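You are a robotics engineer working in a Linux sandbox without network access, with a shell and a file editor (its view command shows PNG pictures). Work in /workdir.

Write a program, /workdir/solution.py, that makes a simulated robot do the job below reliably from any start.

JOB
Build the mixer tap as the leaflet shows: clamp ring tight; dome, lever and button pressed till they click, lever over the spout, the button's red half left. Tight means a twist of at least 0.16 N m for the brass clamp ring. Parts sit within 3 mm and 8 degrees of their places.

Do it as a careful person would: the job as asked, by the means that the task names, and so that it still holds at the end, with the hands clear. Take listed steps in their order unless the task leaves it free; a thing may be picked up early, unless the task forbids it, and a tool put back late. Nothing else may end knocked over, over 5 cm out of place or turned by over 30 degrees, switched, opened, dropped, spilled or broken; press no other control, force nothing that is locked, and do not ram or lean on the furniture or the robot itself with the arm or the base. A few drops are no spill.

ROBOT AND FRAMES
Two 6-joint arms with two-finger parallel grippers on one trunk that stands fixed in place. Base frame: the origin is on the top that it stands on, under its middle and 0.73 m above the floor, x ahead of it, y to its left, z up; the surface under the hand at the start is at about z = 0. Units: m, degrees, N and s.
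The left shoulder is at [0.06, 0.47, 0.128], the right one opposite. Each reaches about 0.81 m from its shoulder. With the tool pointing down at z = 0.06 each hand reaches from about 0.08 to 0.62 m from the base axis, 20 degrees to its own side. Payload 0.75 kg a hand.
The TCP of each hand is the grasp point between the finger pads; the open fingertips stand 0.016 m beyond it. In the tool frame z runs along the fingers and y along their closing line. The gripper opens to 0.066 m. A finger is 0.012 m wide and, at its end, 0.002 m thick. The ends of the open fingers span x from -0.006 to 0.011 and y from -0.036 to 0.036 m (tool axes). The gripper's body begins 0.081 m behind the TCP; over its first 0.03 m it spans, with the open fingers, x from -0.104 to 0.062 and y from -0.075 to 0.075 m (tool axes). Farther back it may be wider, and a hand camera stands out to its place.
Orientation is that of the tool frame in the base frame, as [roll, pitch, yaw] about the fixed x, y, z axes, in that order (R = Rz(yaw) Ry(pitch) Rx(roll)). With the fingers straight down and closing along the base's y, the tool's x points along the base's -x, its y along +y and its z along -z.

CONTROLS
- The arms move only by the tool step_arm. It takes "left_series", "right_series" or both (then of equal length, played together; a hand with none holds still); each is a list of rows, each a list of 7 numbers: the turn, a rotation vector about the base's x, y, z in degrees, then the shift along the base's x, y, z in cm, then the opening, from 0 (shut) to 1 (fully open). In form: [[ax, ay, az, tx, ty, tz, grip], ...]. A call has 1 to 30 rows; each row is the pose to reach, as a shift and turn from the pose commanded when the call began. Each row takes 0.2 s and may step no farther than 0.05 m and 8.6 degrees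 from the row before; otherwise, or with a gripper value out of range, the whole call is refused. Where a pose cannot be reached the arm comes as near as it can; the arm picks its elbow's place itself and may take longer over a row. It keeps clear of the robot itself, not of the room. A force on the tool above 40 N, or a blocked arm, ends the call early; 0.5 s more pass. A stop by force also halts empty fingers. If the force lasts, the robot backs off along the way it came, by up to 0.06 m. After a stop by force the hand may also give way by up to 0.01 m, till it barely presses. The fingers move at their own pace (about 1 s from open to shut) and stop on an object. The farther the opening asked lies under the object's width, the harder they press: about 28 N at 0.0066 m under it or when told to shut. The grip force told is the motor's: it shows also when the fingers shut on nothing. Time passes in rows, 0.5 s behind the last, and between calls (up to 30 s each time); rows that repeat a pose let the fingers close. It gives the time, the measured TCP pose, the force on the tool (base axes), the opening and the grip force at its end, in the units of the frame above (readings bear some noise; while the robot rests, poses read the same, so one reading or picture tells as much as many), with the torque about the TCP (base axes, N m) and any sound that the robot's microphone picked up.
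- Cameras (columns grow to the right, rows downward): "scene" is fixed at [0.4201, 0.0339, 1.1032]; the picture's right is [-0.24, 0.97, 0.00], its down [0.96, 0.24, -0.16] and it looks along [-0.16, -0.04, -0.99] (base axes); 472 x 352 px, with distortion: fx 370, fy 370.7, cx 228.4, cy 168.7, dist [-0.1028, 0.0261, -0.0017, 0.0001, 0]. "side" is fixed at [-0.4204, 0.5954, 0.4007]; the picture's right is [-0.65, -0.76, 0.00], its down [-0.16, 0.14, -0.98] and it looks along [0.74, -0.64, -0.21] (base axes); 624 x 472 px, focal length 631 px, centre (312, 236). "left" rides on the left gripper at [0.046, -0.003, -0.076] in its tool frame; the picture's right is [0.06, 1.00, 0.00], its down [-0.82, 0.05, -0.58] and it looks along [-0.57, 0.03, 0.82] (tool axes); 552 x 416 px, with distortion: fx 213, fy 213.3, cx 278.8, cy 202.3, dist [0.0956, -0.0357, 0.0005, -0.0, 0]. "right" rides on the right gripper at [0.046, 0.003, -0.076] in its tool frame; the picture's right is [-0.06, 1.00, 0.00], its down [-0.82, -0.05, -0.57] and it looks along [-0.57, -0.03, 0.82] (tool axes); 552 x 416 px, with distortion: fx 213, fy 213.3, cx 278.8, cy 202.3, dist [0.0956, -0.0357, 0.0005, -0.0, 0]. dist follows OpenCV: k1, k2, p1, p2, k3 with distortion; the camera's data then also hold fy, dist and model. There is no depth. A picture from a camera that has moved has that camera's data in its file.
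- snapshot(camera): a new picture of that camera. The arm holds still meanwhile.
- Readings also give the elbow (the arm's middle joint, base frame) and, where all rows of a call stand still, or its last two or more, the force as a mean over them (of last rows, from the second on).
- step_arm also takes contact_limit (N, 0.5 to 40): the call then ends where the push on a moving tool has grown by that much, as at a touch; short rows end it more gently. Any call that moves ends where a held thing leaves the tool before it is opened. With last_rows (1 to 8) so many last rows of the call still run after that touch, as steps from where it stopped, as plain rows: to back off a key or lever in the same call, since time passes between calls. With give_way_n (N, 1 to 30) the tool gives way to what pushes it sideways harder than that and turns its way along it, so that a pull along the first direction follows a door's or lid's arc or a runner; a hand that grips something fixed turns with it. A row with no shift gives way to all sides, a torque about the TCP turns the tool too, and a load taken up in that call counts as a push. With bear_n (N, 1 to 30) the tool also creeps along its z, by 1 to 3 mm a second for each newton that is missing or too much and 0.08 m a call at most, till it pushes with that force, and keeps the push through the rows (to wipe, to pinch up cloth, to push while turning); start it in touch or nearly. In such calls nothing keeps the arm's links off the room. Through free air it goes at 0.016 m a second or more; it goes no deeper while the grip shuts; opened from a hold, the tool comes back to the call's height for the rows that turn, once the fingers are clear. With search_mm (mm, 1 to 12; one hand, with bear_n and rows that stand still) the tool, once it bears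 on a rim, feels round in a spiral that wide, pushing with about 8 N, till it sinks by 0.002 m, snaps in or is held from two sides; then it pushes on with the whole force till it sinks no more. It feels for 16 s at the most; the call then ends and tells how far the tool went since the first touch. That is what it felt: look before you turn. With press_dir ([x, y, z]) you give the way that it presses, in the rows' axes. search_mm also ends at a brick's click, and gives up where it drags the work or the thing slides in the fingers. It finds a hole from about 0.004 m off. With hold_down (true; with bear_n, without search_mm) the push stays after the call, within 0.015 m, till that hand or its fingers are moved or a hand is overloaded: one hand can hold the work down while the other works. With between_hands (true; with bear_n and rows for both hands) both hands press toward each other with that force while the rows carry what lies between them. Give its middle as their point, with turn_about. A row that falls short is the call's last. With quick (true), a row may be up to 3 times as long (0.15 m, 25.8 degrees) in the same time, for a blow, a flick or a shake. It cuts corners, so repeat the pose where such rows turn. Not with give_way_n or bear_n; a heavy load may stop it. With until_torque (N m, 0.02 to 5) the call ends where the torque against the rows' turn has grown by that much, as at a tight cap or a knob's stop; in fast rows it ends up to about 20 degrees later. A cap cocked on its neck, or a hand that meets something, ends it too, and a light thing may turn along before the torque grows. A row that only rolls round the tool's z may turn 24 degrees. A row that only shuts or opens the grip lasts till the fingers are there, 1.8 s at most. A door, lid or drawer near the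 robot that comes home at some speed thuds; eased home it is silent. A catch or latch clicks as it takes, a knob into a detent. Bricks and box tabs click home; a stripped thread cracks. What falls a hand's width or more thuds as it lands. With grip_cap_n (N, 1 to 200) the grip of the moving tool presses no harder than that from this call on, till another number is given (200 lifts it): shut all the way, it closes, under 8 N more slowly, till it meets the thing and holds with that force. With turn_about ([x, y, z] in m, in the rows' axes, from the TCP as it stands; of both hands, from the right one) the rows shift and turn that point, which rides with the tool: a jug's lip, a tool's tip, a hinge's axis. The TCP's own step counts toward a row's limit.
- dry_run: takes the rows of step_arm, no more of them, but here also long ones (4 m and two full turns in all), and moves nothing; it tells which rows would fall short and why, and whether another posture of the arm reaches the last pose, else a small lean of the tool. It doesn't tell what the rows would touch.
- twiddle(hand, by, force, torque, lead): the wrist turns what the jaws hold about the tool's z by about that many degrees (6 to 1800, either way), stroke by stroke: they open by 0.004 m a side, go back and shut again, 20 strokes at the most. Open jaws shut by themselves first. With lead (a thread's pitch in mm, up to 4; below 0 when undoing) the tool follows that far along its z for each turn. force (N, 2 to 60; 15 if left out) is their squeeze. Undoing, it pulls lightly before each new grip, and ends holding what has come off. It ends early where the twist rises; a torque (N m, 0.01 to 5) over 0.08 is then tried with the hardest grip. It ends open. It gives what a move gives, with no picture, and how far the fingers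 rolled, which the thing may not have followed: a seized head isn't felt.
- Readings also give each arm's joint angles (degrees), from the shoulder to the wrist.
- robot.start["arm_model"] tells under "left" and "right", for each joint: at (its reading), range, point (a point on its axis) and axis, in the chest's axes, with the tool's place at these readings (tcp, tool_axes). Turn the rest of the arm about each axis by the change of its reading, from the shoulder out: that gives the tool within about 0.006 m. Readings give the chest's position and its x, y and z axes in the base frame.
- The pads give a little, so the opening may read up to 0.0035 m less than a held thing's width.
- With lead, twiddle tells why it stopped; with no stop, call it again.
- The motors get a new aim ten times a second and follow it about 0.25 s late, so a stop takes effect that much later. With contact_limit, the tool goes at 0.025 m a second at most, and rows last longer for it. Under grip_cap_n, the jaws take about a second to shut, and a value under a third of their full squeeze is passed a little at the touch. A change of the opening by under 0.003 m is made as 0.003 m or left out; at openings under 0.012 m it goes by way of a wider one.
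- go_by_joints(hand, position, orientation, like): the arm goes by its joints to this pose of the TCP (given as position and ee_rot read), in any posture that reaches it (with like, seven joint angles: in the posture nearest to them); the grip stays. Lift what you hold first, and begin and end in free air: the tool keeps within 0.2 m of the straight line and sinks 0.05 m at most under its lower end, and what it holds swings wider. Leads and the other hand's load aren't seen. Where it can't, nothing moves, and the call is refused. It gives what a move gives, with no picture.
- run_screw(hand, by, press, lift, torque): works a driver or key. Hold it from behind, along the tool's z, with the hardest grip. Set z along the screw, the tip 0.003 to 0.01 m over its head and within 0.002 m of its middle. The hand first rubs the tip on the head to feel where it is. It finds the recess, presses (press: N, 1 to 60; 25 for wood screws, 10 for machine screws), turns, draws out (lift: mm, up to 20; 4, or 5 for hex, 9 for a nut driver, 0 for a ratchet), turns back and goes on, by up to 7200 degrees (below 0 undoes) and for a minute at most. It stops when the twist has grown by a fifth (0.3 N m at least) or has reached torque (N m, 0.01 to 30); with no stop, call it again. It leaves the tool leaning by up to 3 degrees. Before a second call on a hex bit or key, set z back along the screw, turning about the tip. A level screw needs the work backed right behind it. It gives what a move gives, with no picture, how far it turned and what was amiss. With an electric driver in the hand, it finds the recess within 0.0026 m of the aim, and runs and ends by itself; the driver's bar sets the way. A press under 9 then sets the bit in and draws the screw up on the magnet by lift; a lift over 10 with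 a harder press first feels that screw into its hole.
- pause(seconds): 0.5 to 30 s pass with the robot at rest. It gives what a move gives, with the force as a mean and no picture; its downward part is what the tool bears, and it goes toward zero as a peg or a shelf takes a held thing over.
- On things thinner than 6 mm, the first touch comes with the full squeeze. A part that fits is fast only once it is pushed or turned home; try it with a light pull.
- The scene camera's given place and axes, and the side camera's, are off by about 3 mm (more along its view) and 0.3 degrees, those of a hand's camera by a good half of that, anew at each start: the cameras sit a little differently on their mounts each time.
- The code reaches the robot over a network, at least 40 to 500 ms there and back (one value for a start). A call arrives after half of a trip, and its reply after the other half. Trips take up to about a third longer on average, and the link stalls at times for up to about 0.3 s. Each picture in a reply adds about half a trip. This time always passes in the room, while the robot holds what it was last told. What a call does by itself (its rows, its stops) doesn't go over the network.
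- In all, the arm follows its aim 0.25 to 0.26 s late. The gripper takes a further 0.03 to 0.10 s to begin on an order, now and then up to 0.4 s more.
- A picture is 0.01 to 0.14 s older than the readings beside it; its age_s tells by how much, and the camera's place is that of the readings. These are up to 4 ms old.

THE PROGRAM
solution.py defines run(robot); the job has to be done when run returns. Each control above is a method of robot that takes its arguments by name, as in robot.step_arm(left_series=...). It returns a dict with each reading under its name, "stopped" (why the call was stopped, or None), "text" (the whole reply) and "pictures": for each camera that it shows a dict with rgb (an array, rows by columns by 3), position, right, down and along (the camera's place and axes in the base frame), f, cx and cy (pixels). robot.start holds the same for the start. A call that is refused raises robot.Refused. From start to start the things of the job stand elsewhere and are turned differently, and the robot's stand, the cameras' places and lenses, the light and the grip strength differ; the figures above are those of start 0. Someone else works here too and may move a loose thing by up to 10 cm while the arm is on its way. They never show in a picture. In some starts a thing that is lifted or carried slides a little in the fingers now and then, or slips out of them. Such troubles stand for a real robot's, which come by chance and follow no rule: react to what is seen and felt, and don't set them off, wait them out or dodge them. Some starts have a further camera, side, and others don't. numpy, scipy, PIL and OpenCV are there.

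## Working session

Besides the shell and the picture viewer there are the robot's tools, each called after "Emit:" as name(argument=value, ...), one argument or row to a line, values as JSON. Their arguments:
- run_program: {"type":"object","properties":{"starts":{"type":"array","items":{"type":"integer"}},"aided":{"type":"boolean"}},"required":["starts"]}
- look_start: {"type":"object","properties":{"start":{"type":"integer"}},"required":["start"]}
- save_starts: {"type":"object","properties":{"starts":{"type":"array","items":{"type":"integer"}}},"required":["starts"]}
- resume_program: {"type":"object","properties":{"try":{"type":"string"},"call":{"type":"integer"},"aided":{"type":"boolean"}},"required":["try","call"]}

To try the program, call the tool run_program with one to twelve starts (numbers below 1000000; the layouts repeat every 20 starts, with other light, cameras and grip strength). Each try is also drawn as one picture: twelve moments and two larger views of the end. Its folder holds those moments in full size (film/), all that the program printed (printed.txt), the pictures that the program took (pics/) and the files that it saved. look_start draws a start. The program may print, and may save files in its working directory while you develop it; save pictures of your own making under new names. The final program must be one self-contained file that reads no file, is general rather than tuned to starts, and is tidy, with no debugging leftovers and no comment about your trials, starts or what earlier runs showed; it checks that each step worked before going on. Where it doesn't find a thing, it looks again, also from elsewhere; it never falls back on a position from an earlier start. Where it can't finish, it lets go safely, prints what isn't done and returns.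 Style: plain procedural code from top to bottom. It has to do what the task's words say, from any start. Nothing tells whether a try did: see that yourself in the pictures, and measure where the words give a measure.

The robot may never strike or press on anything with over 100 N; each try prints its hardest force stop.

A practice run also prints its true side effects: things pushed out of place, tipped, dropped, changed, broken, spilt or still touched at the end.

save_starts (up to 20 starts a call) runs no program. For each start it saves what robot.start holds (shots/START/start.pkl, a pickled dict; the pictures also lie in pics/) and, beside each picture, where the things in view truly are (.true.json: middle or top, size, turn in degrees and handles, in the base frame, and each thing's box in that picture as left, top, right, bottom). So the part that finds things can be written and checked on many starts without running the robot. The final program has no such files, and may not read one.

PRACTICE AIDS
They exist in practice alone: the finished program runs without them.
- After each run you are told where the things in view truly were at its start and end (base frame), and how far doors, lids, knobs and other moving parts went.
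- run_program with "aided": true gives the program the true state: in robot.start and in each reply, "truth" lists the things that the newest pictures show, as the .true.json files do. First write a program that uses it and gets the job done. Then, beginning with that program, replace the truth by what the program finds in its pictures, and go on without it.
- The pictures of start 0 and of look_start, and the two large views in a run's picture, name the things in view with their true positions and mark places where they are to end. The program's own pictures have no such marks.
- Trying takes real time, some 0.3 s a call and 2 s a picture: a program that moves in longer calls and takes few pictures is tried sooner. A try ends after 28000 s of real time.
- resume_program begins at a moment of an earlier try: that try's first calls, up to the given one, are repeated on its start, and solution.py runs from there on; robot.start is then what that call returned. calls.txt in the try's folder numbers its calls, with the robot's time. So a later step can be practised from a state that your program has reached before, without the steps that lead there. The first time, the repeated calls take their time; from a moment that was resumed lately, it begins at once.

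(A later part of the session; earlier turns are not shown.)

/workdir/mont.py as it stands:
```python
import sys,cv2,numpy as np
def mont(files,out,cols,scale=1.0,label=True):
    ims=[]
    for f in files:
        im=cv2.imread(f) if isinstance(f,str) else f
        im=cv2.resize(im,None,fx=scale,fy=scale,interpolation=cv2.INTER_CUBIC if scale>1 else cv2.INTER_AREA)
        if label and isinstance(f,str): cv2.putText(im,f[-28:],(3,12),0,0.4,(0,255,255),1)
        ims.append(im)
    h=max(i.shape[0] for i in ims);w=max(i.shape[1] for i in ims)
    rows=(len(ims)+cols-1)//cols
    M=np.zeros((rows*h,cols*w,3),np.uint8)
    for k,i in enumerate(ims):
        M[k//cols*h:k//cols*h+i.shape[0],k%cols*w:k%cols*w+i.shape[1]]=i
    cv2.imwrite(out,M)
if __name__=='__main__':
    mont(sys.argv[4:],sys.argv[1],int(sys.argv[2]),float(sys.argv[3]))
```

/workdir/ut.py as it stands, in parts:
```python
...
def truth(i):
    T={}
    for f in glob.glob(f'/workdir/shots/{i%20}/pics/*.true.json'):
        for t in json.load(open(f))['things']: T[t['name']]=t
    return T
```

```bash
cd /workdir && ls -la . dev && cat dev/a_core.py
```

```text
.:
total 52136
drwxr-xr-x  8 agent agent     4096 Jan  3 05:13 .
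drwxr-xr-x 22 root  root      4096 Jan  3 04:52 ..
-rw-r--r--  1 agent agent 53261848 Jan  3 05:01 V.pkl
-rw-r--r--  1 agent agent     2206 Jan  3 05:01 ba0.py
-rw-r--r--  1 agent agent     1312 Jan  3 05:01 ba1.py
drwxr-xr-x  2 agent agent     4096 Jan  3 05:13 dev
-rw-r--r--  1 agent agent     3762 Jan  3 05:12 dims.py
-rw-r--r--  1 agent agent     2707 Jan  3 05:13 fing.py
-rw-r--r--  1 agent agent     4384 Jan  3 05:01 fit0.py
-rw-r--r--  1 agent agent      796 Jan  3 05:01 fr.py
-rw-r--r--  1 agent agent     1466 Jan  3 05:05 fr2.py
-rw-r--r--  1 agent agent      592 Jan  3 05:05 fr3.py
-rw-r--r--  1 agent agent     1691 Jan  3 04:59 geo.py
-rw-r--r--  1 agent agent     1226 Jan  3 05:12 m1.py
-rw-r--r--  1 agent agent      747 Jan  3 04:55 mont.py
drwxr-xr-x  2 agent agent     4096 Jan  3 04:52 pics
drwxr-xr-x 12 agent agent     4096 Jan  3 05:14 runs
drwxr-xr-x 22 agent agent     4096 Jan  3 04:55 shots
-rw-r--r--  1 agent agent    26892 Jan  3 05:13 solution.py
drwxr-xr-x  3 agent agent     4096 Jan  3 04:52 start0
-rw-r--r--  1 agent agent      834 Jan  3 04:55 t1.py
-rw-r--r--  1 agent agent     1322 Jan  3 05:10 ut.py
drwxr-xr-x  2 agent agent     4096 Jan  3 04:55 v

dev:
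total 68
drwxr-xr-x 2 agent agent  4096 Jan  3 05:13 .
drwxr-xr-x 8 agent agent  4096 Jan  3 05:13 ..
-rw-r--r-- 1 agent agent 20491 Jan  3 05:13 a_core.py
-rw-r--r-- 1 agent agent  3135 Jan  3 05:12 b_model.py
-rw-r--r-- 1 agent agent  1110 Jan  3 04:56 e1.py
-rw-r--r-- 1 agent agent   958 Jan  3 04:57 e2.py
-rw-r--r-- 1 agent agent   962 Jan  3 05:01 e3.py
-rw-r--r-- 1 agent agent  1485 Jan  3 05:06 e4.py
-rw-r--r-- 1 agent agent  1621 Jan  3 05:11 e5.py
-rw-r--r-- 1 agent agent  1337 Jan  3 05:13 e6.py
-rw-r--r-- 1 agent agent  3552 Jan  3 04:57 lib0.py
-rw-r--r-- 1 agent agent  1929 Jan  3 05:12 z_dbg.py
"""Builds the mixer tap: seal, cartridge, clamp ring, dome, limiter ring, lever, button, rod.

Lengths are in metres and poses are 4 x 4 matrices. Each arm first calibrates itself against the
tap's board, so that a "pose" below is where the hand truly is, not where its motors read it.
"""
import cv2
import numpy as np
from scipy import ndimage
from scipy.spatial.transform import Rotation

MM = 0.001
DEG = np.pi / 180
DOWN = np.diag([-1.0, 1.0, -1.0, 1.0])


# ---------------------------------------------------------------- geometry

def shift(x=0.0, y=0.0, z=0.0):
    pose = np.eye(4)
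    pose[:3, 3] = x, y, z
    return pose


def turn(vector):
    pose = np.eye(4)
    pose[:3, :3] = cv2.Rodrigues(np.array(vector, float))[0]
    return pose


def spin(angle):
    return turn([0, 0, angle])


def inverse(pose):
    return np.linalg.inv(pose)


def apply(pose, points):
    return np.asarray(points) @ pose[:3, :3].T + pose[:3, 3]


def nudged(pose, step):
    """The pose shifted by step[:3] and turned about its own origin by step[3:]."""
    out = turn(step[3:]) @ pose
    out[:3, 3] = pose[:3, 3] + step[:3]
    return out


def difference(pose, start):
    """The step that nudges start into pose."""
    vector = Rotation.from_matrix(pose[:3, :3] @ start[:3, :3].T).as_rotvec()
    return np.r_[pose[:3, 3] - start[:3, 3], vector]


def wrapped(angle, period=2 * np.pi):
    return (angle + period / 2) % period - period / 2


def heading(pose):
    """The turn about the vertical, of an upright part or of a hand that points down."""
    return np.arctan2(-pose[0, 1], pose[1, 1])


def lean(pose):
    return np.arccos(min(1.0, abs(pose[2, 2])))


def hand_down(point, yaw):
    return shift(*point) @ spin(yaw) @ DOWN


# ---------------------------------------------------------------- the arms' kinematics

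JOINTS = [0, 1, 3, 4, 5, 6]
PLAY = np.array([0.15, 0.55, 0.42, 0.2, 0.2, 0.2]) * DEG   # how far a moving joint trails its aim
# What an arm calibrates, with the spread expected: joint offsets (6), bending of shoulder and
# elbow (2), the camera's place on the hand (6), and the tap's x, y and turn (3).
SPREAD = np.r_[np.array([0.5, 0.4, 0.6, 1.5, 1.5, 2.5, 0.3, 0.3]) * DEG,
               [2 * MM] * 3, [0.2 * DEG] * 3, 6 * MM, 6 * MM, 0.5 * DEG]


def new_arm(robot, name):
    start = robot.start
    model = start["arm_model"][name]
    chest = np.array(start["chest position"])
    axes = np.array(model["axis"], float)[JOINTS]
    home = shift(*(chest + model["tcp"]))
    home[:3, :3] = Rotation.from_matrix(np.array(model["tool_axes"]).T).as_matrix()
    arm = dict(robot=robot, name=name, side=1 if name == "left" else -1, home=home,
               axes=axes / np.linalg.norm(axes, axis=1)[:, None],
               points=np.array(model["point"])[JOINTS] + chest,
               at=np.array(model["at"])[JOINTS] * DEG,
               limits=np.array(model["range"])[JOINTS] * DEG,
               lag=np.zeros(6), grip=1.0, fix=np.zeros(len(SPREAD)), doubt=np.diag(SPREAD ** 2),
               sightings=[], finger_fix=None)
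    take_readings(arm, start)
    arm["mount"] = inverse(arm["read"]) @ stated_pose(start["pictures"][name])
    return arm


def take_readings(arm, reply):
    name = arm["name"]
    arm["read"] = shift(*reply[name + "_position"])
    arm["read"][:3, :3] = Rotation.from_euler("xyz", reply[name + "_ee_rot"], degrees=True).as_matrix()
    arm["joints"] = np.array(reply[name + "_joint angles"])[JOINTS] * DEG
    arm["width"] = reply[name + "_width"]
    arm["force"] = np.array(reply[name + "_contact_force"])


def forward(arm, joints):
    """The tool's pose at these joint angles, and its Jacobian."""
    chain, axes, points = np.eye(4), [], []
    for axis, point, angle in zip(arm["axes"], arm["points"], joints - arm["at"]):
        axes.append(chain[:3, :3] @ axis)
        points.append(apply(chain, point))
        link = turn(axis * angle)
        link[:3, 3] = point - link[:3, :3] @ point
        chain = chain @ link
    tool = chain @ arm["home"]
    return tool, np.hstack([np.cross(axes, tool[:3, 3] - points), axes]).T


def solve_joints(arm, pose, joints):
    """The joint angles for a pose, found from a guess; None where there are none."""
    for _ in range(25):
        tool, jacobian = forward(arm, joints)
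        error = difference(pose, tool)
        if np.abs(error).max() < 1e-5:
            return joints
        step = np.linalg.solve(jacobian.T @ jacobian + 1e-7 * np.eye(6), jacobian.T @ error)
        joints = joints + step * min(1.0, 0.5 / np.abs(step).max())
    return None


def reach_out(joints):
    """How level the upper arm and the forearm lie, which is what bends them."""
    return np.sin(joints[1] + 11.3 * DEG), np.sin(joints[1] + joints[2])


def joint_error(joints, fix):
    upper, fore = reach_out(joints)
    return fix[:6] + [0, fix[6] * upper, fix[7] * fore, 0, 0, 0]


def sag(joints):
    upper, fore = reach_out(joints)
    return np.array([0, 0.8 * upper + 0.45 * fore, 0.45 * fore, 0, 0, 0]) * DEG


def true_pose(arm, read=None, joints=None, fix=None):
    """Where the tool truly is at a reading (the newest, if none is given)."""
    read = arm["read"] if read is None else read
    joints = arm["joints"] if joints is None else joints
    fix = arm["fix"] if fix is None else fix
    bent = forward(arm, joints + joint_error(joints, fix))[0]
    return bent @ inverse(forward(arm, joints)[0]) @ read


def joints_for(arm, pose, margin=4 * DEG):
    """The joint readings that put the tool truly at this pose; None if it is out of reach."""
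    away = apply(pose, [0, 0, -0.2]) - arm["points"][1]
    swing = -arm["side"] * np.arctan2(away[1], away[0])
    roll = wrapped(swing + arm["side"] * heading(pose))
    joints = solve_joints(arm, pose, np.array([swing, 0.4, 1.2, 0.0, 1.55, roll]))
    if joints is None:
        return None
    joints = joints - joint_error(joints, arm["fix"])
    joints[5] = wrapped(joints[5])
    low, high = arm["limits"].T
    return joints if np.all(joints > low + margin) and np.all(joints < high - margin) else None


# ---------------------------------------------------------------- moving

def play_rows(arm, steps, **options):
    """Sends steps (shift and turn from the present aim) to the arm."""
    rows = [[*map(float, step[3:] / DEG), *map(float, step[:3] * 100), float(arm["grip"])]
            for step in np.array(steps, float)]
    reply = arm["robot"].step_arm(**{arm["name"] + "_series": rows}, **options)
    take_readings(arm, reply)
    return reply


def cut_short(reply):
    return bool(reply["stopped"]) or "out of reach" in reply["text"]


def fine_joints(arm):
    """The joint angles worked out from the pose, which is read more finely than they are."""
    joints = solve_joints(arm, arm["read"], arm["joints"])
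    return arm["joints"] if joints is None else joints


def way_between(arm, first, last, count):
    """Poses from one posture to another, on an arc round the shoulder."""
    centre = arm["points"][0] * [1, 1, 0]
    ends = np.array([forward(arm, joints)[0][:3, 3] for joints in (first, last)]) - centre
    radii = np.hypot(ends[:, 0], ends[:, 1])
    angles = np.unwrap(np.arctan2(ends[:, 1], ends[:, 0]))
    poses = []
    for part in np.linspace(0, 1, count + 1):
        blend = np.array([1 - part, part])
        radius, angle = blend @ radii, blend @ angles
        pose = forward(arm, blend @ [first, last])[0]
        pose[:3, 3] = centre + [radius * np.cos(angle), radius * np.sin(angle), blend @ ends[:, 2]]
        poses.append(pose)
    return poses


def drive(arm, goal, pace=0.03, **options):
    """Takes the joints to these readings, aiming past them by their play and sag."""
    before = fine_joints(arm)
    moving = np.abs(goal - before) > 0.04 * DEG
    first = before + arm["lag"] - sag(before)
    last = np.where(moving, goal + PLAY * np.sign(goal - before) - sag(goal), first)
    sample = way_between(arm, first, last, 8)
    legs = np.array([difference(b, a) for a, b in zip(sample, sample[1:])])
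    count = 1 + int(8 * max(np.linalg.norm(legs[:, :3], axis=1).max() / pace,
                            np.linalg.norm(legs[:, 3:], axis=1).max() / (8 * DEG)))
    poses = way_between(arm, first, last, count)
    for begin in range(0, count, 30):
        reply = play_rows(arm, [difference(pose, poses[begin]) for pose in poses[begin + 1:begin + 31]],
                          **options)
        if cut_short(reply):
            arm["lag"] = np.zeros(6)
            return reply
    after = fine_joints(arm)
    lag = last + sag(after) - after
    trailing = PLAY * np.sign(after - before)
    arm["lag"] = np.where(np.abs(after - before) > 2 * DEG,
                          np.clip(lag, trailing - 0.1 * DEG, trailing + 0.1 * DEG),
                          np.clip(lag, -PLAY - 0.1 * DEG, PLAY + 0.1 * DEG))
    return reply


def move(arm, pose, pace=0.03, **options):
    """Moves the tool to a pose in one go; tells whether it got through."""
    goal = joints_for(arm, pose, 2 * DEG)
    return goal is not None and not cut_short(drive(arm, goal, pace, **options))


def set_grip(arm, width, **options):
    arm["grip"] = float(np.clip(width / 0.066, 0, 1))
    return play_rows(arm, np.zeros((2, 6)), **options)


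# ---------------------------------------------------------------- cameras

def stated_pose(picture):
    pose = shift(*picture["position"])
    axes = np.array([picture["right"], picture["down"], picture["along"]], float)
    pose[:3, :3] = Rotation.from_matrix(axes.T).as_matrix()
    return pose


def as_view(picture):
    return dict(rgb=np.asarray(picture["rgb"], np.float32), pose=stated_pose(picture),
                focal=np.array([picture["f"], picture.get("fy", picture["f"])]),
                centre=np.array([picture["cx"], picture["cy"]]) - 0.5,
                dist=np.array(picture.get("dist", np.zeros(5)), float))


def camera_pose(arm, view, fix):
    return true_pose(arm, view["read"], view["joints"], fix) @ nudged(arm["mount"], fix[8:14])


def hand_view(arm, picture):
    view = as_view(picture)
    view.update(read=view["pose"] @ inverse(arm["mount"]), joints=arm["joints"], width=arm["width"])
    place_view(arm, view)
    return view


def place_view(arm, view, pose=None):
    view["pose"] = camera_pose(arm, view, arm["fix"]) if pose is None else pose
    view["tool"] = view["pose"] @ inverse(nudged(arm["mount"], arm["fix"][8:14]))


def look(arm):
    return hand_view(arm, arm["robot"].snapshot(camera=arm["name"])["pictures"][arm["name"]])


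def project(view, points, pose=None):
    """The pixels of points; far outside the picture for those that the lens cannot see."""
    local = apply(inverse(view["pose"] if pose is None else pose), points)
    depth = np.maximum(local[..., 2], 1e-6)
    x, y = local[..., 0] / depth, local[..., 1] / depth
    k1, k2, p1, p2, k3 = view["dist"]
    square = np.minimum(x * x + y * y, 3.0)
    gain = 1 + square * (k1 + square * (k2 + square * k3))
    bent = np.stack([x * gain + 2 * p1 * x * y + p2 * (square + 2 * x * x),
                     y * gain + 2 * p2 * x * y + p1 * (square + 2 * y * y)], -1)
    return np.where((square < 3.0)[..., None], bent * view["focal"] + view["centre"], -999.0)


def sight_lines(view, pixels):
    (fx, fy), (cx, cy) = view["focal"], view["centre"]
    matrix = np.array([[fx, 0, cx], [0, fy, cy], [0, 0, 1]])
    flat = cv2.undistortPoints(np.array(pixels, float).reshape(-1, 1, 2), matrix, view["dist"])[:, 0]
    return np.c_[flat, np.ones(len(flat))] @ view["pose"][:3, :3].T


def on_level(view, pixels, height):
    lines, origin = sight_lines(view, pixels), view["pose"][:3, 3]
    return origin + lines * (height - origin[2]) / lines[:, 2:]


def sample(image, pixels):
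    """The image's values at a two-dimensional array of pixels; NaN outside it."""
    pixels = pixels.astype(np.float32)
    return cv2.remap(image, pixels[..., 0], pixels[..., 1], cv2.INTER_LINEAR,
                     borderMode=cv2.BORDER_CONSTANT, borderValue=(np.nan,) * 3)


def edge_normals(view, points, tangents, pose=None):
    pixels = project(view, points, pose)
    along = project(view, points + 1e-4 * tangents, pose) - pixels
    along /= np.linalg.norm(along, axis=1)[:, None] + 1e-12
    return pixels, np.c_[along[:, 1], -along[:, 0]]


def profiles(image, pixels, normals, reach):
    """The image along each normal, in steps of half a pixel."""
    offsets = np.arange(-reach, reach + 0.1, 0.5)
    spots = pixels[:, None] + offsets[:, None] * normals[:, None]
    aside = np.c_[-normals[:, 1], normals[:, 0]][:, None]
    return offsets, sum(sample(image, spots + k * aside) for k in (-1, 0, 1)) / 3


def peaks(offsets, strength):
    """Where each profile is strongest, to a fraction of a step, and how strong."""
    best = np.clip(strength.argmax(1), 1, len(offsets) - 2)
    a, b, c = (strength[np.arange(len(best)), best + k] for k in (-1, 0, 1))
    return offsets[best] + 0.5 * np.clip(0.5 * (a - c) / np.minimum(a - 2 * b + c, -1e-9), -1, 1), b


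def robust_step(slopes, errors, noise, reach, prior, so_far):
    """A least-squares step that disregards stray edges; also its information and residuals."""
    step = np.zeros(slopes.shape[1])
    for scale in reach * np.array([0.6, 0.4, 0.25, 0.18, 0.18]):
        weights = (1 + ((errors - slopes @ step) / max(scale, 0.6)) ** 2) ** -2.0 / noise ** 2
        information = slopes.T @ (slopes * weights[:, None])
        step = np.linalg.solve(information + prior, slopes.T @ (weights * errors) - prior @ so_far)
    return step, information, errors - slopes @ step


def segment(a, b, count):
    a, b = np.array(a, float), np.array(b, float)
    parts = (np.arange(count) + 0.5) / count
    return np.c_[a + parts[:, None] * (b - a), np.tile((b - a) / np.linalg.norm(b - a), (count, 1))]


# ---------------------------------------------------------------- calibration on the tap's board

BOARD_X, BOARD_Y, BOARD_TOP = (-0.105, 0.065), (-0.1, 0.1), 0.018


def tap_pose(arm, fix=None):
    """The tap's frame: on its axis at table height, with the spout along -x."""
    fix = arm["fix"] if fix is None else fix
    return nudged(arm["tap"], np.r_[fix[14:16], 0, 0, 0, fix[16]])


def board_outline(eye):
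    """Points and tangents of the board's outline as seen from eye, in the tap's frame."""
    (x0, x1), (y0, y1) = BOARD_X, BOARD_Y
    sides = [((x0, y0), (x1, y0), eye[1] > y0), ((x1, y0), (x1, y1), eye[0] < x1),
             ((x1, y1), (x0, y1), eye[1] < y1), ((x0, y1), (x0, y0), eye[0] > x0)]
    edges = np.vstack([segment([*a, BOARD_TOP * top], [*b, BOARD_TOP * top], 55) for a, b, top in sides])
    return edges[:, :3], edges[:, 3:]


def warmth(rgb):
    return (rgb[..., 0] - rgb[..., 2]) / (rgb[..., 0] + rgb[..., 2] + 30)


def fit_board(view, guess, doubt):
    """The camera's pose in the tap's frame from the board's edges, the information in them, the
    pull that they exert against the guess, and how many edge points agree."""
    pose, prior = guess, np.linalg.inv(doubt)
    for stage, reach in enumerate([None, 7, 4, 3]):
        points, tangents = board_outline(pose[:3, 3])
        pixels, normals = edge_normals(view, points, tangents, pose)
        slopes = np.stack([((project(view, points, nudged(pose, step)) - pixels) * normals).sum(1) / 1e-6
                           for step in 1e-6 * np.eye(6)], 1)
        reach = reach or 40
        offsets, colour = profiles(view["rgb"], pixels, normals, reach + 4)
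        warm = warmth(ndimage.uniform_filter1d(np.nan_to_num(colour), 3, 1))
        light = colour[..., :2].mean(2)
        strength = np.nan_to_num(ndimage.gaussian_filter1d(light, 1.5, 1, order=1))
        strength *= ((np.roll(warm, -6, 1) > 0.13) & (np.roll(warm, 6, 1) < np.roll(warm, -6, 1) - 0.17)
                     & (np.roll(colour[..., 2], 5, 1) > 0.42 * np.roll(colour[..., 2], -5, 1))
                     & (np.abs(offsets) <= reach))
        if stage == 0:
            broad = ndimage.gaussian_filter1d(np.clip(strength, 0, 2), 4, 1)
            tries = np.random.default_rng(0).multivariate_normal(np.zeros(6), 2 * doubt, 4000)
            index = np.clip(np.rint((tries @ slopes.T - offsets[0]) * 2), 0, len(offsets) - 1).astype(int)
            pose = nudged(pose, tries[broad[np.arange(len(points)), index].sum(1).argmax()])
            continue
        errors, height = peaks(offsets, strength)
        seen = height > 1
        step, information, left = robust_step(slopes[seen], errors[seen], 0.6, reach, prior,
                                              difference(pose, guess))
        pose = nudged(pose, step)
    return pose, information, prior @ difference(pose, guess), int((np.abs(left) < 0.7).sum())


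JITTER = np.diag(np.r_[[0.35 * MM] * 3, [0.1 * DEG] * 3] ** 2)   # what calibration leaves unexplained


def camera_at_tap(arm, view, fix):
    """The camera's pose in the tap's frame by the calibration, and its slopes."""
    def pose_at(values):
        return inverse(tap_pose(arm, values)) @ camera_pose(arm, view, values)
    pose = pose_at(fix)
    return pose, np.array([difference(pose_at(fix + step), pose) for step in 1e-5 * np.eye(len(fix))]).T / 1e-5


def learn(arm, slopes, information, pull):
    """A Kalman update of the arm's calibration."""
    arm["doubt"] = np.linalg.inv(np.linalg.inv(arm["doubt"]) + slopes.T @ information @ slopes)
    arm["fix"] = arm["fix"] + arm["doubt"] @ slopes.T @ pull


def sight_board(arm, view, slack=1.0, calibrate=True):
    """Places the view by the board in it and improves the calibration; False if it is not seen."""
    guess, slopes = camera_at_tap(arm, view, arm["fix"])
    pose, information, pull, count = fit_board(view, guess, slopes @ arm["doubt"] @ slopes.T + JITTER * slack ** 2)
    trace("board", arm["name"], count, difference(pose, guess) / np.r_[[MM] * 3, [DEG] * 3])
    if count < 35:
        return False
    if calibrate:
        soften = np.linalg.inv(np.eye(6) + information @ JITTER)
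        learn(arm, slopes, soften @ information, soften @ (information @ difference(pose, guess) + pull))
    place_view(arm, view, tap_pose(arm) @ pose)
    return True


# The outline of the shut finger on the tool's +y side, as its camera sees it.
FINGER = np.array([[15.6, 17.6, -20], [8.5, 0.3, 16.6], [-1.4, -0.1, 15.6], [-20, 5.2, -35]]) * MM
FINGERTIP = 0.016   # beyond the TCP


def finger_corners(width):
    return [(FINGER + [0, width / 2, 0]) * [1, side, 1] for side in (1, -1)]


def sight_fingers(arm, view):
    """Calibrates the camera's place on the hand by the fingers' outline."""
    one, other = finger_corners(view["width"])
    edges = np.vstack([segment(a, b, count)[1:-1] for corners in (one, other[::-1])
                       for a, b, count in zip(corners, corners[1:], (14, 7, 14))])
    guess = pose = nudged(arm["mount"], arm["fix"][8:14])
    prior = np.linalg.inv(arm["doubt"][8:14, 8:14])
    for reach in (25, 10, 4, 3):
        pixels, normals = edge_normals(view, edges[:, :3], edges[:, 3:], pose)
        slopes = np.stack([((project(view, edges[:, :3], nudged(pose, step)) - pixels) * normals).sum(1) / 1e-6
                           for step in 1e-6 * np.eye(6)], 1)
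        offsets, light = profiles(view["rgb"].mean(2), pixels, normals, reach + 3)
        strength = -np.nan_to_num(ndimage.gaussian_filter1d(light, 1.5, 1, order=1))
        errors, height = peaks(offsets, strength * (np.roll(light, -5, 1) < 50) * (np.abs(offsets) <= reach))
        seen = height > 1.5
        step, information, left = robust_step(slopes[seen], errors[seen], 0.7, reach, prior, difference(pose, guess))
        pose = nudged(pose, step)
    trace("fingers", (np.abs(left) < 0.7).sum(), difference(pose, guess) / np.r_[[MM] * 3, [DEG] * 3])
    if (np.abs(left) < 0.7).sum() < 35:
        return False
    learn(arm, np.eye(len(SPREAD))[8:14], information, (information + prior) @ difference(pose, guess))
    return True


def behind_fingers(view, pixels):
    """Which pixels of a hand's picture the fingers cover."""
    covered = np.zeros(pixels.shape[:-1], bool)
    for side, corners in zip((1, -1), finger_corners(view["width"])):
        outline = project(view, apply(view["tool"], corners))
        inside = np.ones_like(covered)
        for a, b in zip(outline, outline[1:]):
            inward = side * np.array([b[1] - a[1], a[0] - b[0]]) / np.linalg.norm(b - a)
            inside &= (pixels - a) @ inward > -2.5
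        covered |= inside
    return covered
```

```bash
cd /workdir && cat dev/b_model.py dev/z_dbg.py ut.py dims.py dev/e6.py
```

```text
# ---------------------------------------------------------------- the parts' shapes

def shape(profile, circles, walls=(), boxes=(), lines=()):
    """A part in its own frame (on its axis, at its foot), from sizes in mm.

    profile: the (radius, height) outline that is spun round the axis; circles: the (radius, height)
    of its sharp edges; walls: the (radius, foot, top) of cylinders whose outline shows;
    boxes: (low corner, high corner) of square pieces; lines: straight edges."""
    solid = np.zeros((560, 140), np.uint8)
    cv2.fillPoly(solid, [np.rint(np.array(profile) * 4).astype(np.int32)], 1)
    edges = []
    for radius, height in circles:
        angles = np.linspace(0, 2 * np.pi, int(16 + 2.2 * radius), endpoint=False)
        cos, sin, zero = np.cos(angles), np.sin(angles), 0 * angles
        edges.append(np.c_[radius * cos, radius * sin, height + zero, -sin, cos, zero])
    lines = list(lines)
    for (x0, y0, z0), (x1, y1, z1) in boxes:
        corners = [(x0, y0), (x1, y0), (x1, y1), (x0, y1)]
        for a, b in zip(corners, corners[1:] + corners[:1]):
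            lines += [((*a, z1), (*b, z1)), ((*a, z0), (*a, z1))]
    edges += [segment(a, b, 4 + int(np.linalg.norm(np.subtract(a, b)) / 3)) for a, b in lines]
    return dict(solid=cv2.erode(solid, np.ones((3, 3), np.uint8)).astype(bool),
                edges=np.vstack(edges) * np.r_[[MM] * 3, [1] * 3],
                walls=np.array(walls) * MM, boxes=np.array(boxes) * MM,
                radius=max(r for r, _ in profile) * MM, height=max(z for _, z in profile) * MM)


def hidden_by(model, eye, points):
    """Which points the part hides from eye; all in the part's frame."""
    ways = eye - points
    ways /= np.linalg.norm(ways, axis=1)[:, None]
    probes = points[:, None] + np.geomspace(0.8 * MM, 0.09, 36)[:, None] * ways[:, None]
    rows = np.rint(probes[..., 2] * 4000).astype(int)
    columns = np.rint(np.hypot(probes[..., 0], probes[..., 1]) * 4000).astype(int)
    inside = (rows > 0) & model["solid"][np.clip(rows, 0, 559), np.minimum(columns, 139)]
    for low, high in model["boxes"]:
        inside |= np.all((probes > low + 0.1 * MM) & (probes < high - 0.1 * MM), axis=-1)
    return inside.any(1)


def visible_edges(model, eye):
    edges = [model["edges"]]
    for radius, foot, top in model["walls"]:
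        if np.hypot(*eye[:2]) > 1.2 * radius:
            for sign in (-1, 1):
                angle = np.arctan2(eye[1], eye[0]) + sign * np.arccos(radius / np.hypot(*eye[:2]))
                x, y = radius * np.cos(angle), radius * np.sin(angle)
                edges.append(segment((x, y, foot), (x, y, top), 2 + int((top - foot) / (3 * MM))))
    edges = np.vstack(edges)
    return edges[~hidden_by(model, eye, edges[:, :3])]


def edge_strength(view, pixels, normals, reach):
    offsets, colour = profiles(view["rgb"], pixels, normals, reach + 2)
    slope = ndimage.gaussian_filter1d(colour, 1.5, 1, order=1)
    strength = np.linalg.norm(slope, axis=2) / np.sqrt((colour.mean(2) + 20) / 100)
    return offsets[4:-4], np.nan_to_num(strength[:, 4:-4]), np.isfinite(strength[:, len(offsets) // 2])


# ---- development only
import pickle, copy
np.set_printoptions(suppress=True, precision=2, linewidth=200)
LOG = []
VIEWS = []
TRUTH = {}
STATE = dict(calls=0, tag='')
def trace(*a):
    print('[%d]' % STATE['calls'], *[round(x, 3) if isinstance(x, float) else x for x in a])
class Spy:
    def __init__(s, robot):
        s.r = robot; s.start = robot.start; s.Refused = robot.Refused
        for t in robot.start.get('truth') or []: TRUTH[t['name']] = t
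    def __getattr__(s, n):
        def f(**k):
            r = getattr(s.r, n)(**k)
            STATE['calls'] += 1
            for t in r.get('truth') or []: TRUTH[t['name']] = t
            STATE['truth'] = r.get('truth')
            LOG.append((STATE['calls'], n, k, {a: b for a, b in r.items() if a != 'pictures'}))
            extra = [l for l in r['text'].split('\n') if not l.startswith(('time_s', 'left_', 'right_', 'chest', 'left joints', 'right joints', 'taken', 'stops so far'))]
            if extra or r['stopped']: trace('   >>', n, r['stopped'] if not extra else '', ' | '.join(extra)[:400])
            if n == 'snapshot' and k['camera'] in ('scene', 'side'):
                VIEWS.append(dict(view=as_view(r['pictures'][k['camera']]), cam=k['camera'], call=STATE['calls'], truth=r.get('truth'), tag=STATE['tag']))
            return r
        return f
_look = look
def look(arm):
    v = _look(arm)
    VIEWS.append(dict(view=v, cam=arm['name'], call=STATE['calls'], truth=STATE['truth'], tag=STATE['tag'], arm=copy.deepcopy({k: x for k, x in arm.items() if k not in ('robot', 'other', 'room')})))
    return v
def dump():
    for v in VIEWS:
        v['view'] = {k: (x.astype(np.uint8) if k == 'rgb' else x) for k, x in v['view'].items() if k in ('rgb', 'pose', 'focal', 'centre', 'dist', 'read', 'joints', 'width', 'tool')}
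    pickle.dump(dict(log=LOG, views=VIEWS), open('log.pkl', 'wb'))
def run(robot):
    try: main(Spy(robot))
    finally: dump()
import sys,pickle,glob,json,os
import numpy as np,cv2
from mont import mont
for f in sorted(glob.glob('/workdir/dev/[a-y]_*.py')): exec(compile(open(f).read(),f,'exec'))
np.set_printoptions(suppress=True,precision=2,linewidth=200)
VERB=[0]
def trace(*a):
    if VERB[0]: print(*a)
def load(run): return pickle.load(open(f'/workdir/runs/{run}/log.pkl','rb'))
def fl(v):
    v=dict(v);v['rgb']=v['rgb'].astype(np.float32);return v
def zoom(v,c,r,out=380,pts=None,gain=1,text=None,px=None):
    uv=project(v,np.array(c,float)) if len(c)==3 else np.array(c,float)
    if len(c)==3: r=r*v['focal'][0]/apply(inverse(v['pose']),c)[2]
    s=out/(2*r);M=np.array([[s,0,out/2-s*uv[0]],[0,s,out/2-s*uv[1]]])
    im=cv2.warpAffine(np.clip(v['rgb'][...,::-1]*float(gain),0,255).astype(np.uint8),M,(out,out),flags=cv2.INTER_CUBIC)
    for P,col in zip([project(v,p) for p in pts or []]+list(px or []),[(0,255,0),(255,0,255),(0,255,255),(0,0,255)]):
        for q in (P*s+M[:,2]):
            if np.abs(q).max()<2000: cv2.circle(im,tuple(np.round(q*16).astype(int)),14,col,-1,cv2.LINE_AA,4)
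    if text: cv2.putText(im,str(text),(3,13),0,0.42,(0,255,255),1)
    return im
def truth(i):
    T={}
    for f in glob.glob(f'/workdir/shots/{i%20}/pics/*.true.json'):
        for t in json.load(open(f))['things']: T[t['name']]=t
    return T
from ut import *
from scipy.optimize import least_squares
SPEC={
'rubber foot seal':([(10,0),(16.5,0),(16.5,8),(10,8)],[(16.5,8),(10,8),(16.5,0),(10,0)],[]),
'tap cartridge':([(0,0),(17.5,0),(17.5,31),(12,31),(12,43),(0,43)],[(17.5,31),(12,43),(17.5,8),(17.5,0),(12,31)],[((-4.5,-4.5,43),(4.5,4.5,62))]),
'red limiter ring':([(7,0),(11.5,0),(11.5,9),(7,9)],[(11.5,9),(7,9),(11.5,0),(7,0)],[]),
'brass clamp ring':([(21,0),(23.5,0),(23.5,20),(12.3,20),(12.3,17),(21,17)],[(12.3,20),(23.5,19.5),(23.5,0)],[]),
'chrome dome':([(25,0),(27,0),(27,22),(23.5,30),(19,35),(14.5,35),(14.5,33),(25,22)],[(14.5,35),(20,35),(27,22),(27,0)],[]),
'tap lever':([(0,0),(22,0),(22,19),(20.5,22),(8,22),(8,30),(4.4,30),(4.4,24),(0,24)],[(8,30),(4.4,30),(22,19),(20.5,22),(8,22)],[]),
'hot and cold button':([(0,0),(4,0),(4,5),(9,5),(9,14),(0,14)],[(8,14),(9,13),(9,5)],[]),
'pop-up waste rod':([(0,0),(3,0),(3,74),(7,77),(7,90),(0,90)],[(7,89),(5.5,90),(7,77)],[]),
'cal':([(0,18),(27.5,18),(27.5,100),(21,100),(21,112),(18.5,112),(18.5,78),(0,78)],[(27.5,100),(21,112),(18.5,112),(21,100),(18.5,78),(29,20)],[])}
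ims=[]
for n,(prof,circ,boxes) in SPEC.items():
    M=shape(prof,circ,boxes=boxes);W=[]
    for run,st in(('005_start17',17),('006_start18',18)):
        for v in load(run)['views']:
            if v['tag']!=n and not (n=='cal' and v['tag']=='tap'): continue
            w=fl(v['view'])
            if n=='cal':
                a=v['arm'];sight_board(a,w);P=tap_pose(a)
            else:
                t=[t for t in v['truth'] if t['name']==n]
                if not t: continue
                t=t[0];P=shift(*t['centre'][:2],t['foot_top_z'][0])@spin(t['yaw']*DEG)@shift(0,.031*('lever' in n)-.0015*('cartr' in n),0)
            if np.linalg.norm(P[:3,3]-w['pose'][:3,3])>(.3 if n=='cal' else .22): continue
            if n!='cal':
              for reach in (8,3,2):
                E=visible_edges(M,apply(inverse(P),w['pose'][:3,3]));X=apply(P,E[:,:3])
                px,nn=edge_normals(w,X,E[:,3:]@P[:3,:3].T);o,s,ok=edge_strength(w,px,nn,reach)
                los=P[:3,3]-w['pose'][:3,3];A=np.eye(3)[:2] if abs(los[2])/np.linalg.norm(los)>.7 else np.linalg.svd(los[None])[2][1:]
                J=np.stack([((project(w,X+d*1e-5)-px)*nn).sum(1)/1e-5 for d in A],1)
                if reach==8:
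                    G=np.stack(np.meshgrid(*[np.arange(-4,4.1,.25)*MM]*2),-1).reshape(-1,2)
                    k=np.clip(np.rint((G@J.T-o[0])*2),0,len(o)-1).astype(int);x=G[np.sqrt(s)[np.arange(len(X)),k].sum(1).argmax()]
                else:
                    e,hh=peaks(o,s);g=hh>2;x=robust_step(J[g],e[g],.5,reach,np.eye(2),np.zeros(2))[0]
                P=shift(*(x@A))@P
            W.append((w,P))
    print(n,len(W))
    row=[]
    for r0,z0 in circ:
        rs=r0+np.arange(-2,2.01,.1);zs=z0+np.arange(-3,3.01,.2);S=np.zeros((len(zs),len(rs)));N=0
        a=np.linspace(0,2*np.pi,60,endpoint=False);U=np.c_[np.cos(a),np.sin(a),0*a];Tn=np.c_[-np.sin(a),np.cos(a),0*a]
        for w,P in W:
            vis=~hidden_by(M,apply(inverse(P),w['pose'][:3,3]),(U*r0+[0,0,z0])*MM)
            if vis.sum()<3: continue
            _,nn=edge_normals(w,apply(P,(U*r0+[0,0,z0])[vis]*MM),Tn[vis]@P[:3,:3].T)
            X=(U[vis][None,None]*rs[None,:,None,None]+zs[:,None,None,None]*np.array([0,0,1]))*MM
            px=project(w,apply(P,X)).reshape(-1,vis.sum(),2)
            g=np.nan_to_num(np.linalg.norm(sample(w['rgb'],px+.6*nn)-sample(w['rgb'],px-.6*nn),axis=2))
            S+=np.sqrt(g).sum(1).reshape(S.shape);N+=vis.sum()
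        S=ndimage.gaussian_filter(S/N,.7);i,j=np.unravel_index(S.argmax(),S.shape)
        print('   ',(r0,z0),'-> r %.1f z %.1f'%(rs[j],zs[i]),'at z0 r %.1f'%rs[S[15].argmax()],'peak %.0f base %.0f'%(S.max()**2,np.median(S)**2))
def main(robot):
    L,R=new_arm(robot,'left'),new_arm(robot,'right')
    rod=TRUTH['pop-up waste rod']['centre'];rng=np.random.default_rng(0)
    for a in(L,R):
        a['tap']=shift(rod[0]-.08,rod[1]+.2,0)
        move(a,hand_down([.3,a['side']*.4,.28],0));sight_fingers(a,look(a))
    for a in(L,R):
        s=a['side']
        for k in range(9):
            P=a['tap']@hand_down([*rng.uniform(-.01,.01,2),.17],-s*90*DEG)
            move(a,shift(-.02,s*.03,.05)@P);move(a,P);out=[]
            goal=joints_for(a,P)
            for it in range(7):
                e=difference(P,true_pose(a));out.append(e[:3]/MM)
                q=fine_joints(a);J=forward(a,q)[1]
                if k%3==0:
                    d=np.zeros(6);d[3:5]=np.linalg.solve(J[:2,3:5],e[:2]);d[np.abs(d)<.08*DEG]=0
                    drive(a,q+d)
                elif k%3==1:
                    d=np.zeros(6);d[3:5]=np.linalg.solve(J[:2,3:5],e[:2]);d[np.abs(d)<.08*DEG]=0
                    b=(d!=0)*1.5*DEG
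                    play_rows(a,[J@(d-b)]*2+[J@d]*2)
                else:
                    d=np.linalg.solve(J,e);b=np.array([.8,2.4,1.5,-1.2,-2,1])*DEG
                    play_rows(a,[J@(d-b)]*3+[J@d]*2)
            o=np.array(out);print('ABC'[k%3],np.hypot(o[:,0],o[:,1]).round(1),o[:,2].round(1))
        move(a,hand_down([.3,s*.4,.28],0))
```

```bash
cd /workdir && ls v runs runs/005_start17 | head -100; python3 mont.py v/m.png 2 1.3 start0/pics/000_scene.png start0/pics/000_side.png start0/pics/000_left.png start0/pics/000_right.png; python3 -c "
from ut import *
for i in range(20):
    T=truth(i);r=T['pop-up waste rod']['centre']
    print(i,'tap %.3f %.3f'%(r[0]-.08,r[1]+.2),' '.join('%s(%.2f,%.2f)'%(k.split()[-1][:4] if 'ring' not in k else k[:3],*T[k]['centre'][:2]) for k in ['rubber foot seal','tap cartridge','brass clamp ring','chrome dome','red limiter ring','tap lever','hot and cold button','mixer tap leaflet'] if k in T), T.get('mixer tap leaflet',{}).get('yaw'))
"
```

```text
runs:
002_start0
003_start0
003_start4
004_start0
004_start1
004_start13
005_start17
006_start18
007_start1
007_start2

runs/005_start17:
calls.txt
film
film.png
log.pkl
pics
printed.txt
solution.py

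v:
a.png
b.png
c.png
0 tap 0.335 0.000 seal(0.46,-0.02) cart(0.46,0.24) bra(0.21,0.38) dome(0.25,-0.18) red(0.37,0.17) leve(0.35,-0.36) butt(0.41,-0.29) leaf(0.61,0.02) -87.0
1 tap 0.385 0.050 seal(0.53,0.05) cart(0.35,0.38) bra(0.30,0.28) dome(0.32,-0.12) red(0.07,0.18) leve(0.47,-0.29) butt(0.47,-0.09) leaf(0.68,0.06) -92.0
2 tap 0.185 0.000 seal(0.09,0.12) cart(0.29,0.10) bra(0.27,0.33) dome(0.08,-0.17) red(0.22,0.22) leve(0.23,-0.35) butt(0.25,-0.27) leaf(0.46,0.07) -99.0
3 tap 0.185 0.050 seal(0.05,0.22) cart(0.27,0.31) bra(0.25,0.22) dome(0.04,-0.10) red(0.15,0.34) leve(0.27,-0.23) butt(0.31,-0.07) leaf(0.45,0.12) -88.0
4 tap 0.285 0.050 seal(0.32,0.20) cart(0.29,0.37) bra(0.13,0.27) dome(0.21,-0.20) red(0.42,0.05) leve(0.29,-0.38) butt(0.42,-0.19) leaf(0.56,0.06) -87.0
5 tap 0.335 0.000 seal(0.45,0.38) cart(0.41,0.17) bra(0.13,0.12) dome(0.18,-0.22) red(0.21,0.27) leve(0.45,-0.40) butt(0.29,-0.14) leaf(0.59,0.09) -85.0
6 tap 0.185 0.050 seal(0.24,0.42) cart(0.25,0.28) bra(0.32,0.01) dome(-0.08,-0.08) red(0.23,0.22) leve(0.20,-0.34) butt(0.07,-0.23) leaf(0.48,0.09) -90.0
7 tap 0.335 0.000 seal(0.44,0.03) cart(0.25,0.21) bra(0.45,0.17) dome(0.22,-0.15) red(0.33,0.34) leve(0.21,-0.41) butt(0.48,-0.13) leaf(0.65,-0.08) -91.0
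8 tap 0.335 0.100 seal(0.29,0.28) cart(0.45,0.26) bra(0.38,0.28) dome(0.13,-0.03) red(0.04,0.22) leve(0.27,-0.25) butt(0.31,-0.11) None
9 tap 0.235 0.000 seal(0.38,0.05) cart(0.30,0.15) bra(0.22,0.18) dome(0.07,-0.24) red(0.09,0.01) leve(0.41,-0.23) butt(0.36,-0.04) leaf(0.54,0.07) -86.0
10 tap 0.185 -0.050 seal(0.15,0.32) cart(0.13,0.17) bra(0.31,0.09) dome(-0.12,-0.19) red(0.32,0.22) leve(0.22,-0.41) butt(0.05,-0.21) leaf(0.48,-0.02) -94.0
11 tap 0.185 0.050 seal(0.30,0.14) cart(0.22,0.31) bra(0.15,0.35) dome(-0.07,-0.10) red(0.17,0.20) leve(0.18,-0.25) butt(0.24,-0.06) leaf(0.43,0.05) -90.0
12 tap 0.235 0.000 seal(0.14,0.31) cart(0.10,0.17) bra(0.21,0.23) dome(0.05,-0.18) red(0.34,-0.05) leve(0.22,-0.41) butt(0.32,-0.23) leaf(0.52,0.04) -89.0
13 tap 0.385 0.050 seal(0.37,0.37) cart(0.52,0.36) bra(0.35,0.23) dome(0.23,-0.05) red(0.17,0.11) leve(0.47,-0.29) butt(0.51,0.01) leaf(0.69,-0.07) -88.0
14 tap 0.385 -0.050 seal(0.50,-0.07) cart(0.24,0.24) bra(0.40,0.36) dome(0.22,-0.26) red(0.17,-0.02) leve(0.40,-0.33) butt(0.32,-0.19) leaf(0.66,-0.01) -93.0
15 tap 0.285 0.100 seal(0.13,0.24) cart(0.05,0.08) bra(0.33,0.29) dome(0.19,-0.12) red(0.14,0.15) leve(0.29,-0.28) butt(0.33,-0.05) leaf(0.59,0.14) -91.0
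16 tap 0.335 0.000 seal(0.31,0.22) cart(0.19,0.24) bra(0.38,0.15) dome(0.23,-0.21) red(0.20,0.36) leve(0.42,-0.34) butt(0.16,-0.07) leaf(0.59,0.12) -79.0
17 tap 0.335 0.000 seal(0.31,0.34) cart(0.43,0.27) bra(0.47,0.05) dome(0.22,-0.24) red(0.17,0.10) leve(0.43,-0.32) butt(0.45,-0.14) leaf(0.64,0.01) -89.0
18 tap 0.285 0.050 seal(0.14,0.24) cart(0.03,0.25) bra(0.23,0.24) dome(0.19,-0.09) red(0.34,0.21) leve(0.26,-0.23) butt(0.38,-0.09) leaf(0.56,0.11) -105.0
19 tap 0.285 0.050 seal(0.40,0.02) cart(0.17,0.33) bra(0.04,0.28) dome(0.12,-0.09) red(0.43,0.15) leve(0.36,-0.27) butt(0.24,-0.18) leaf(0.59,0.08) -91.0
```

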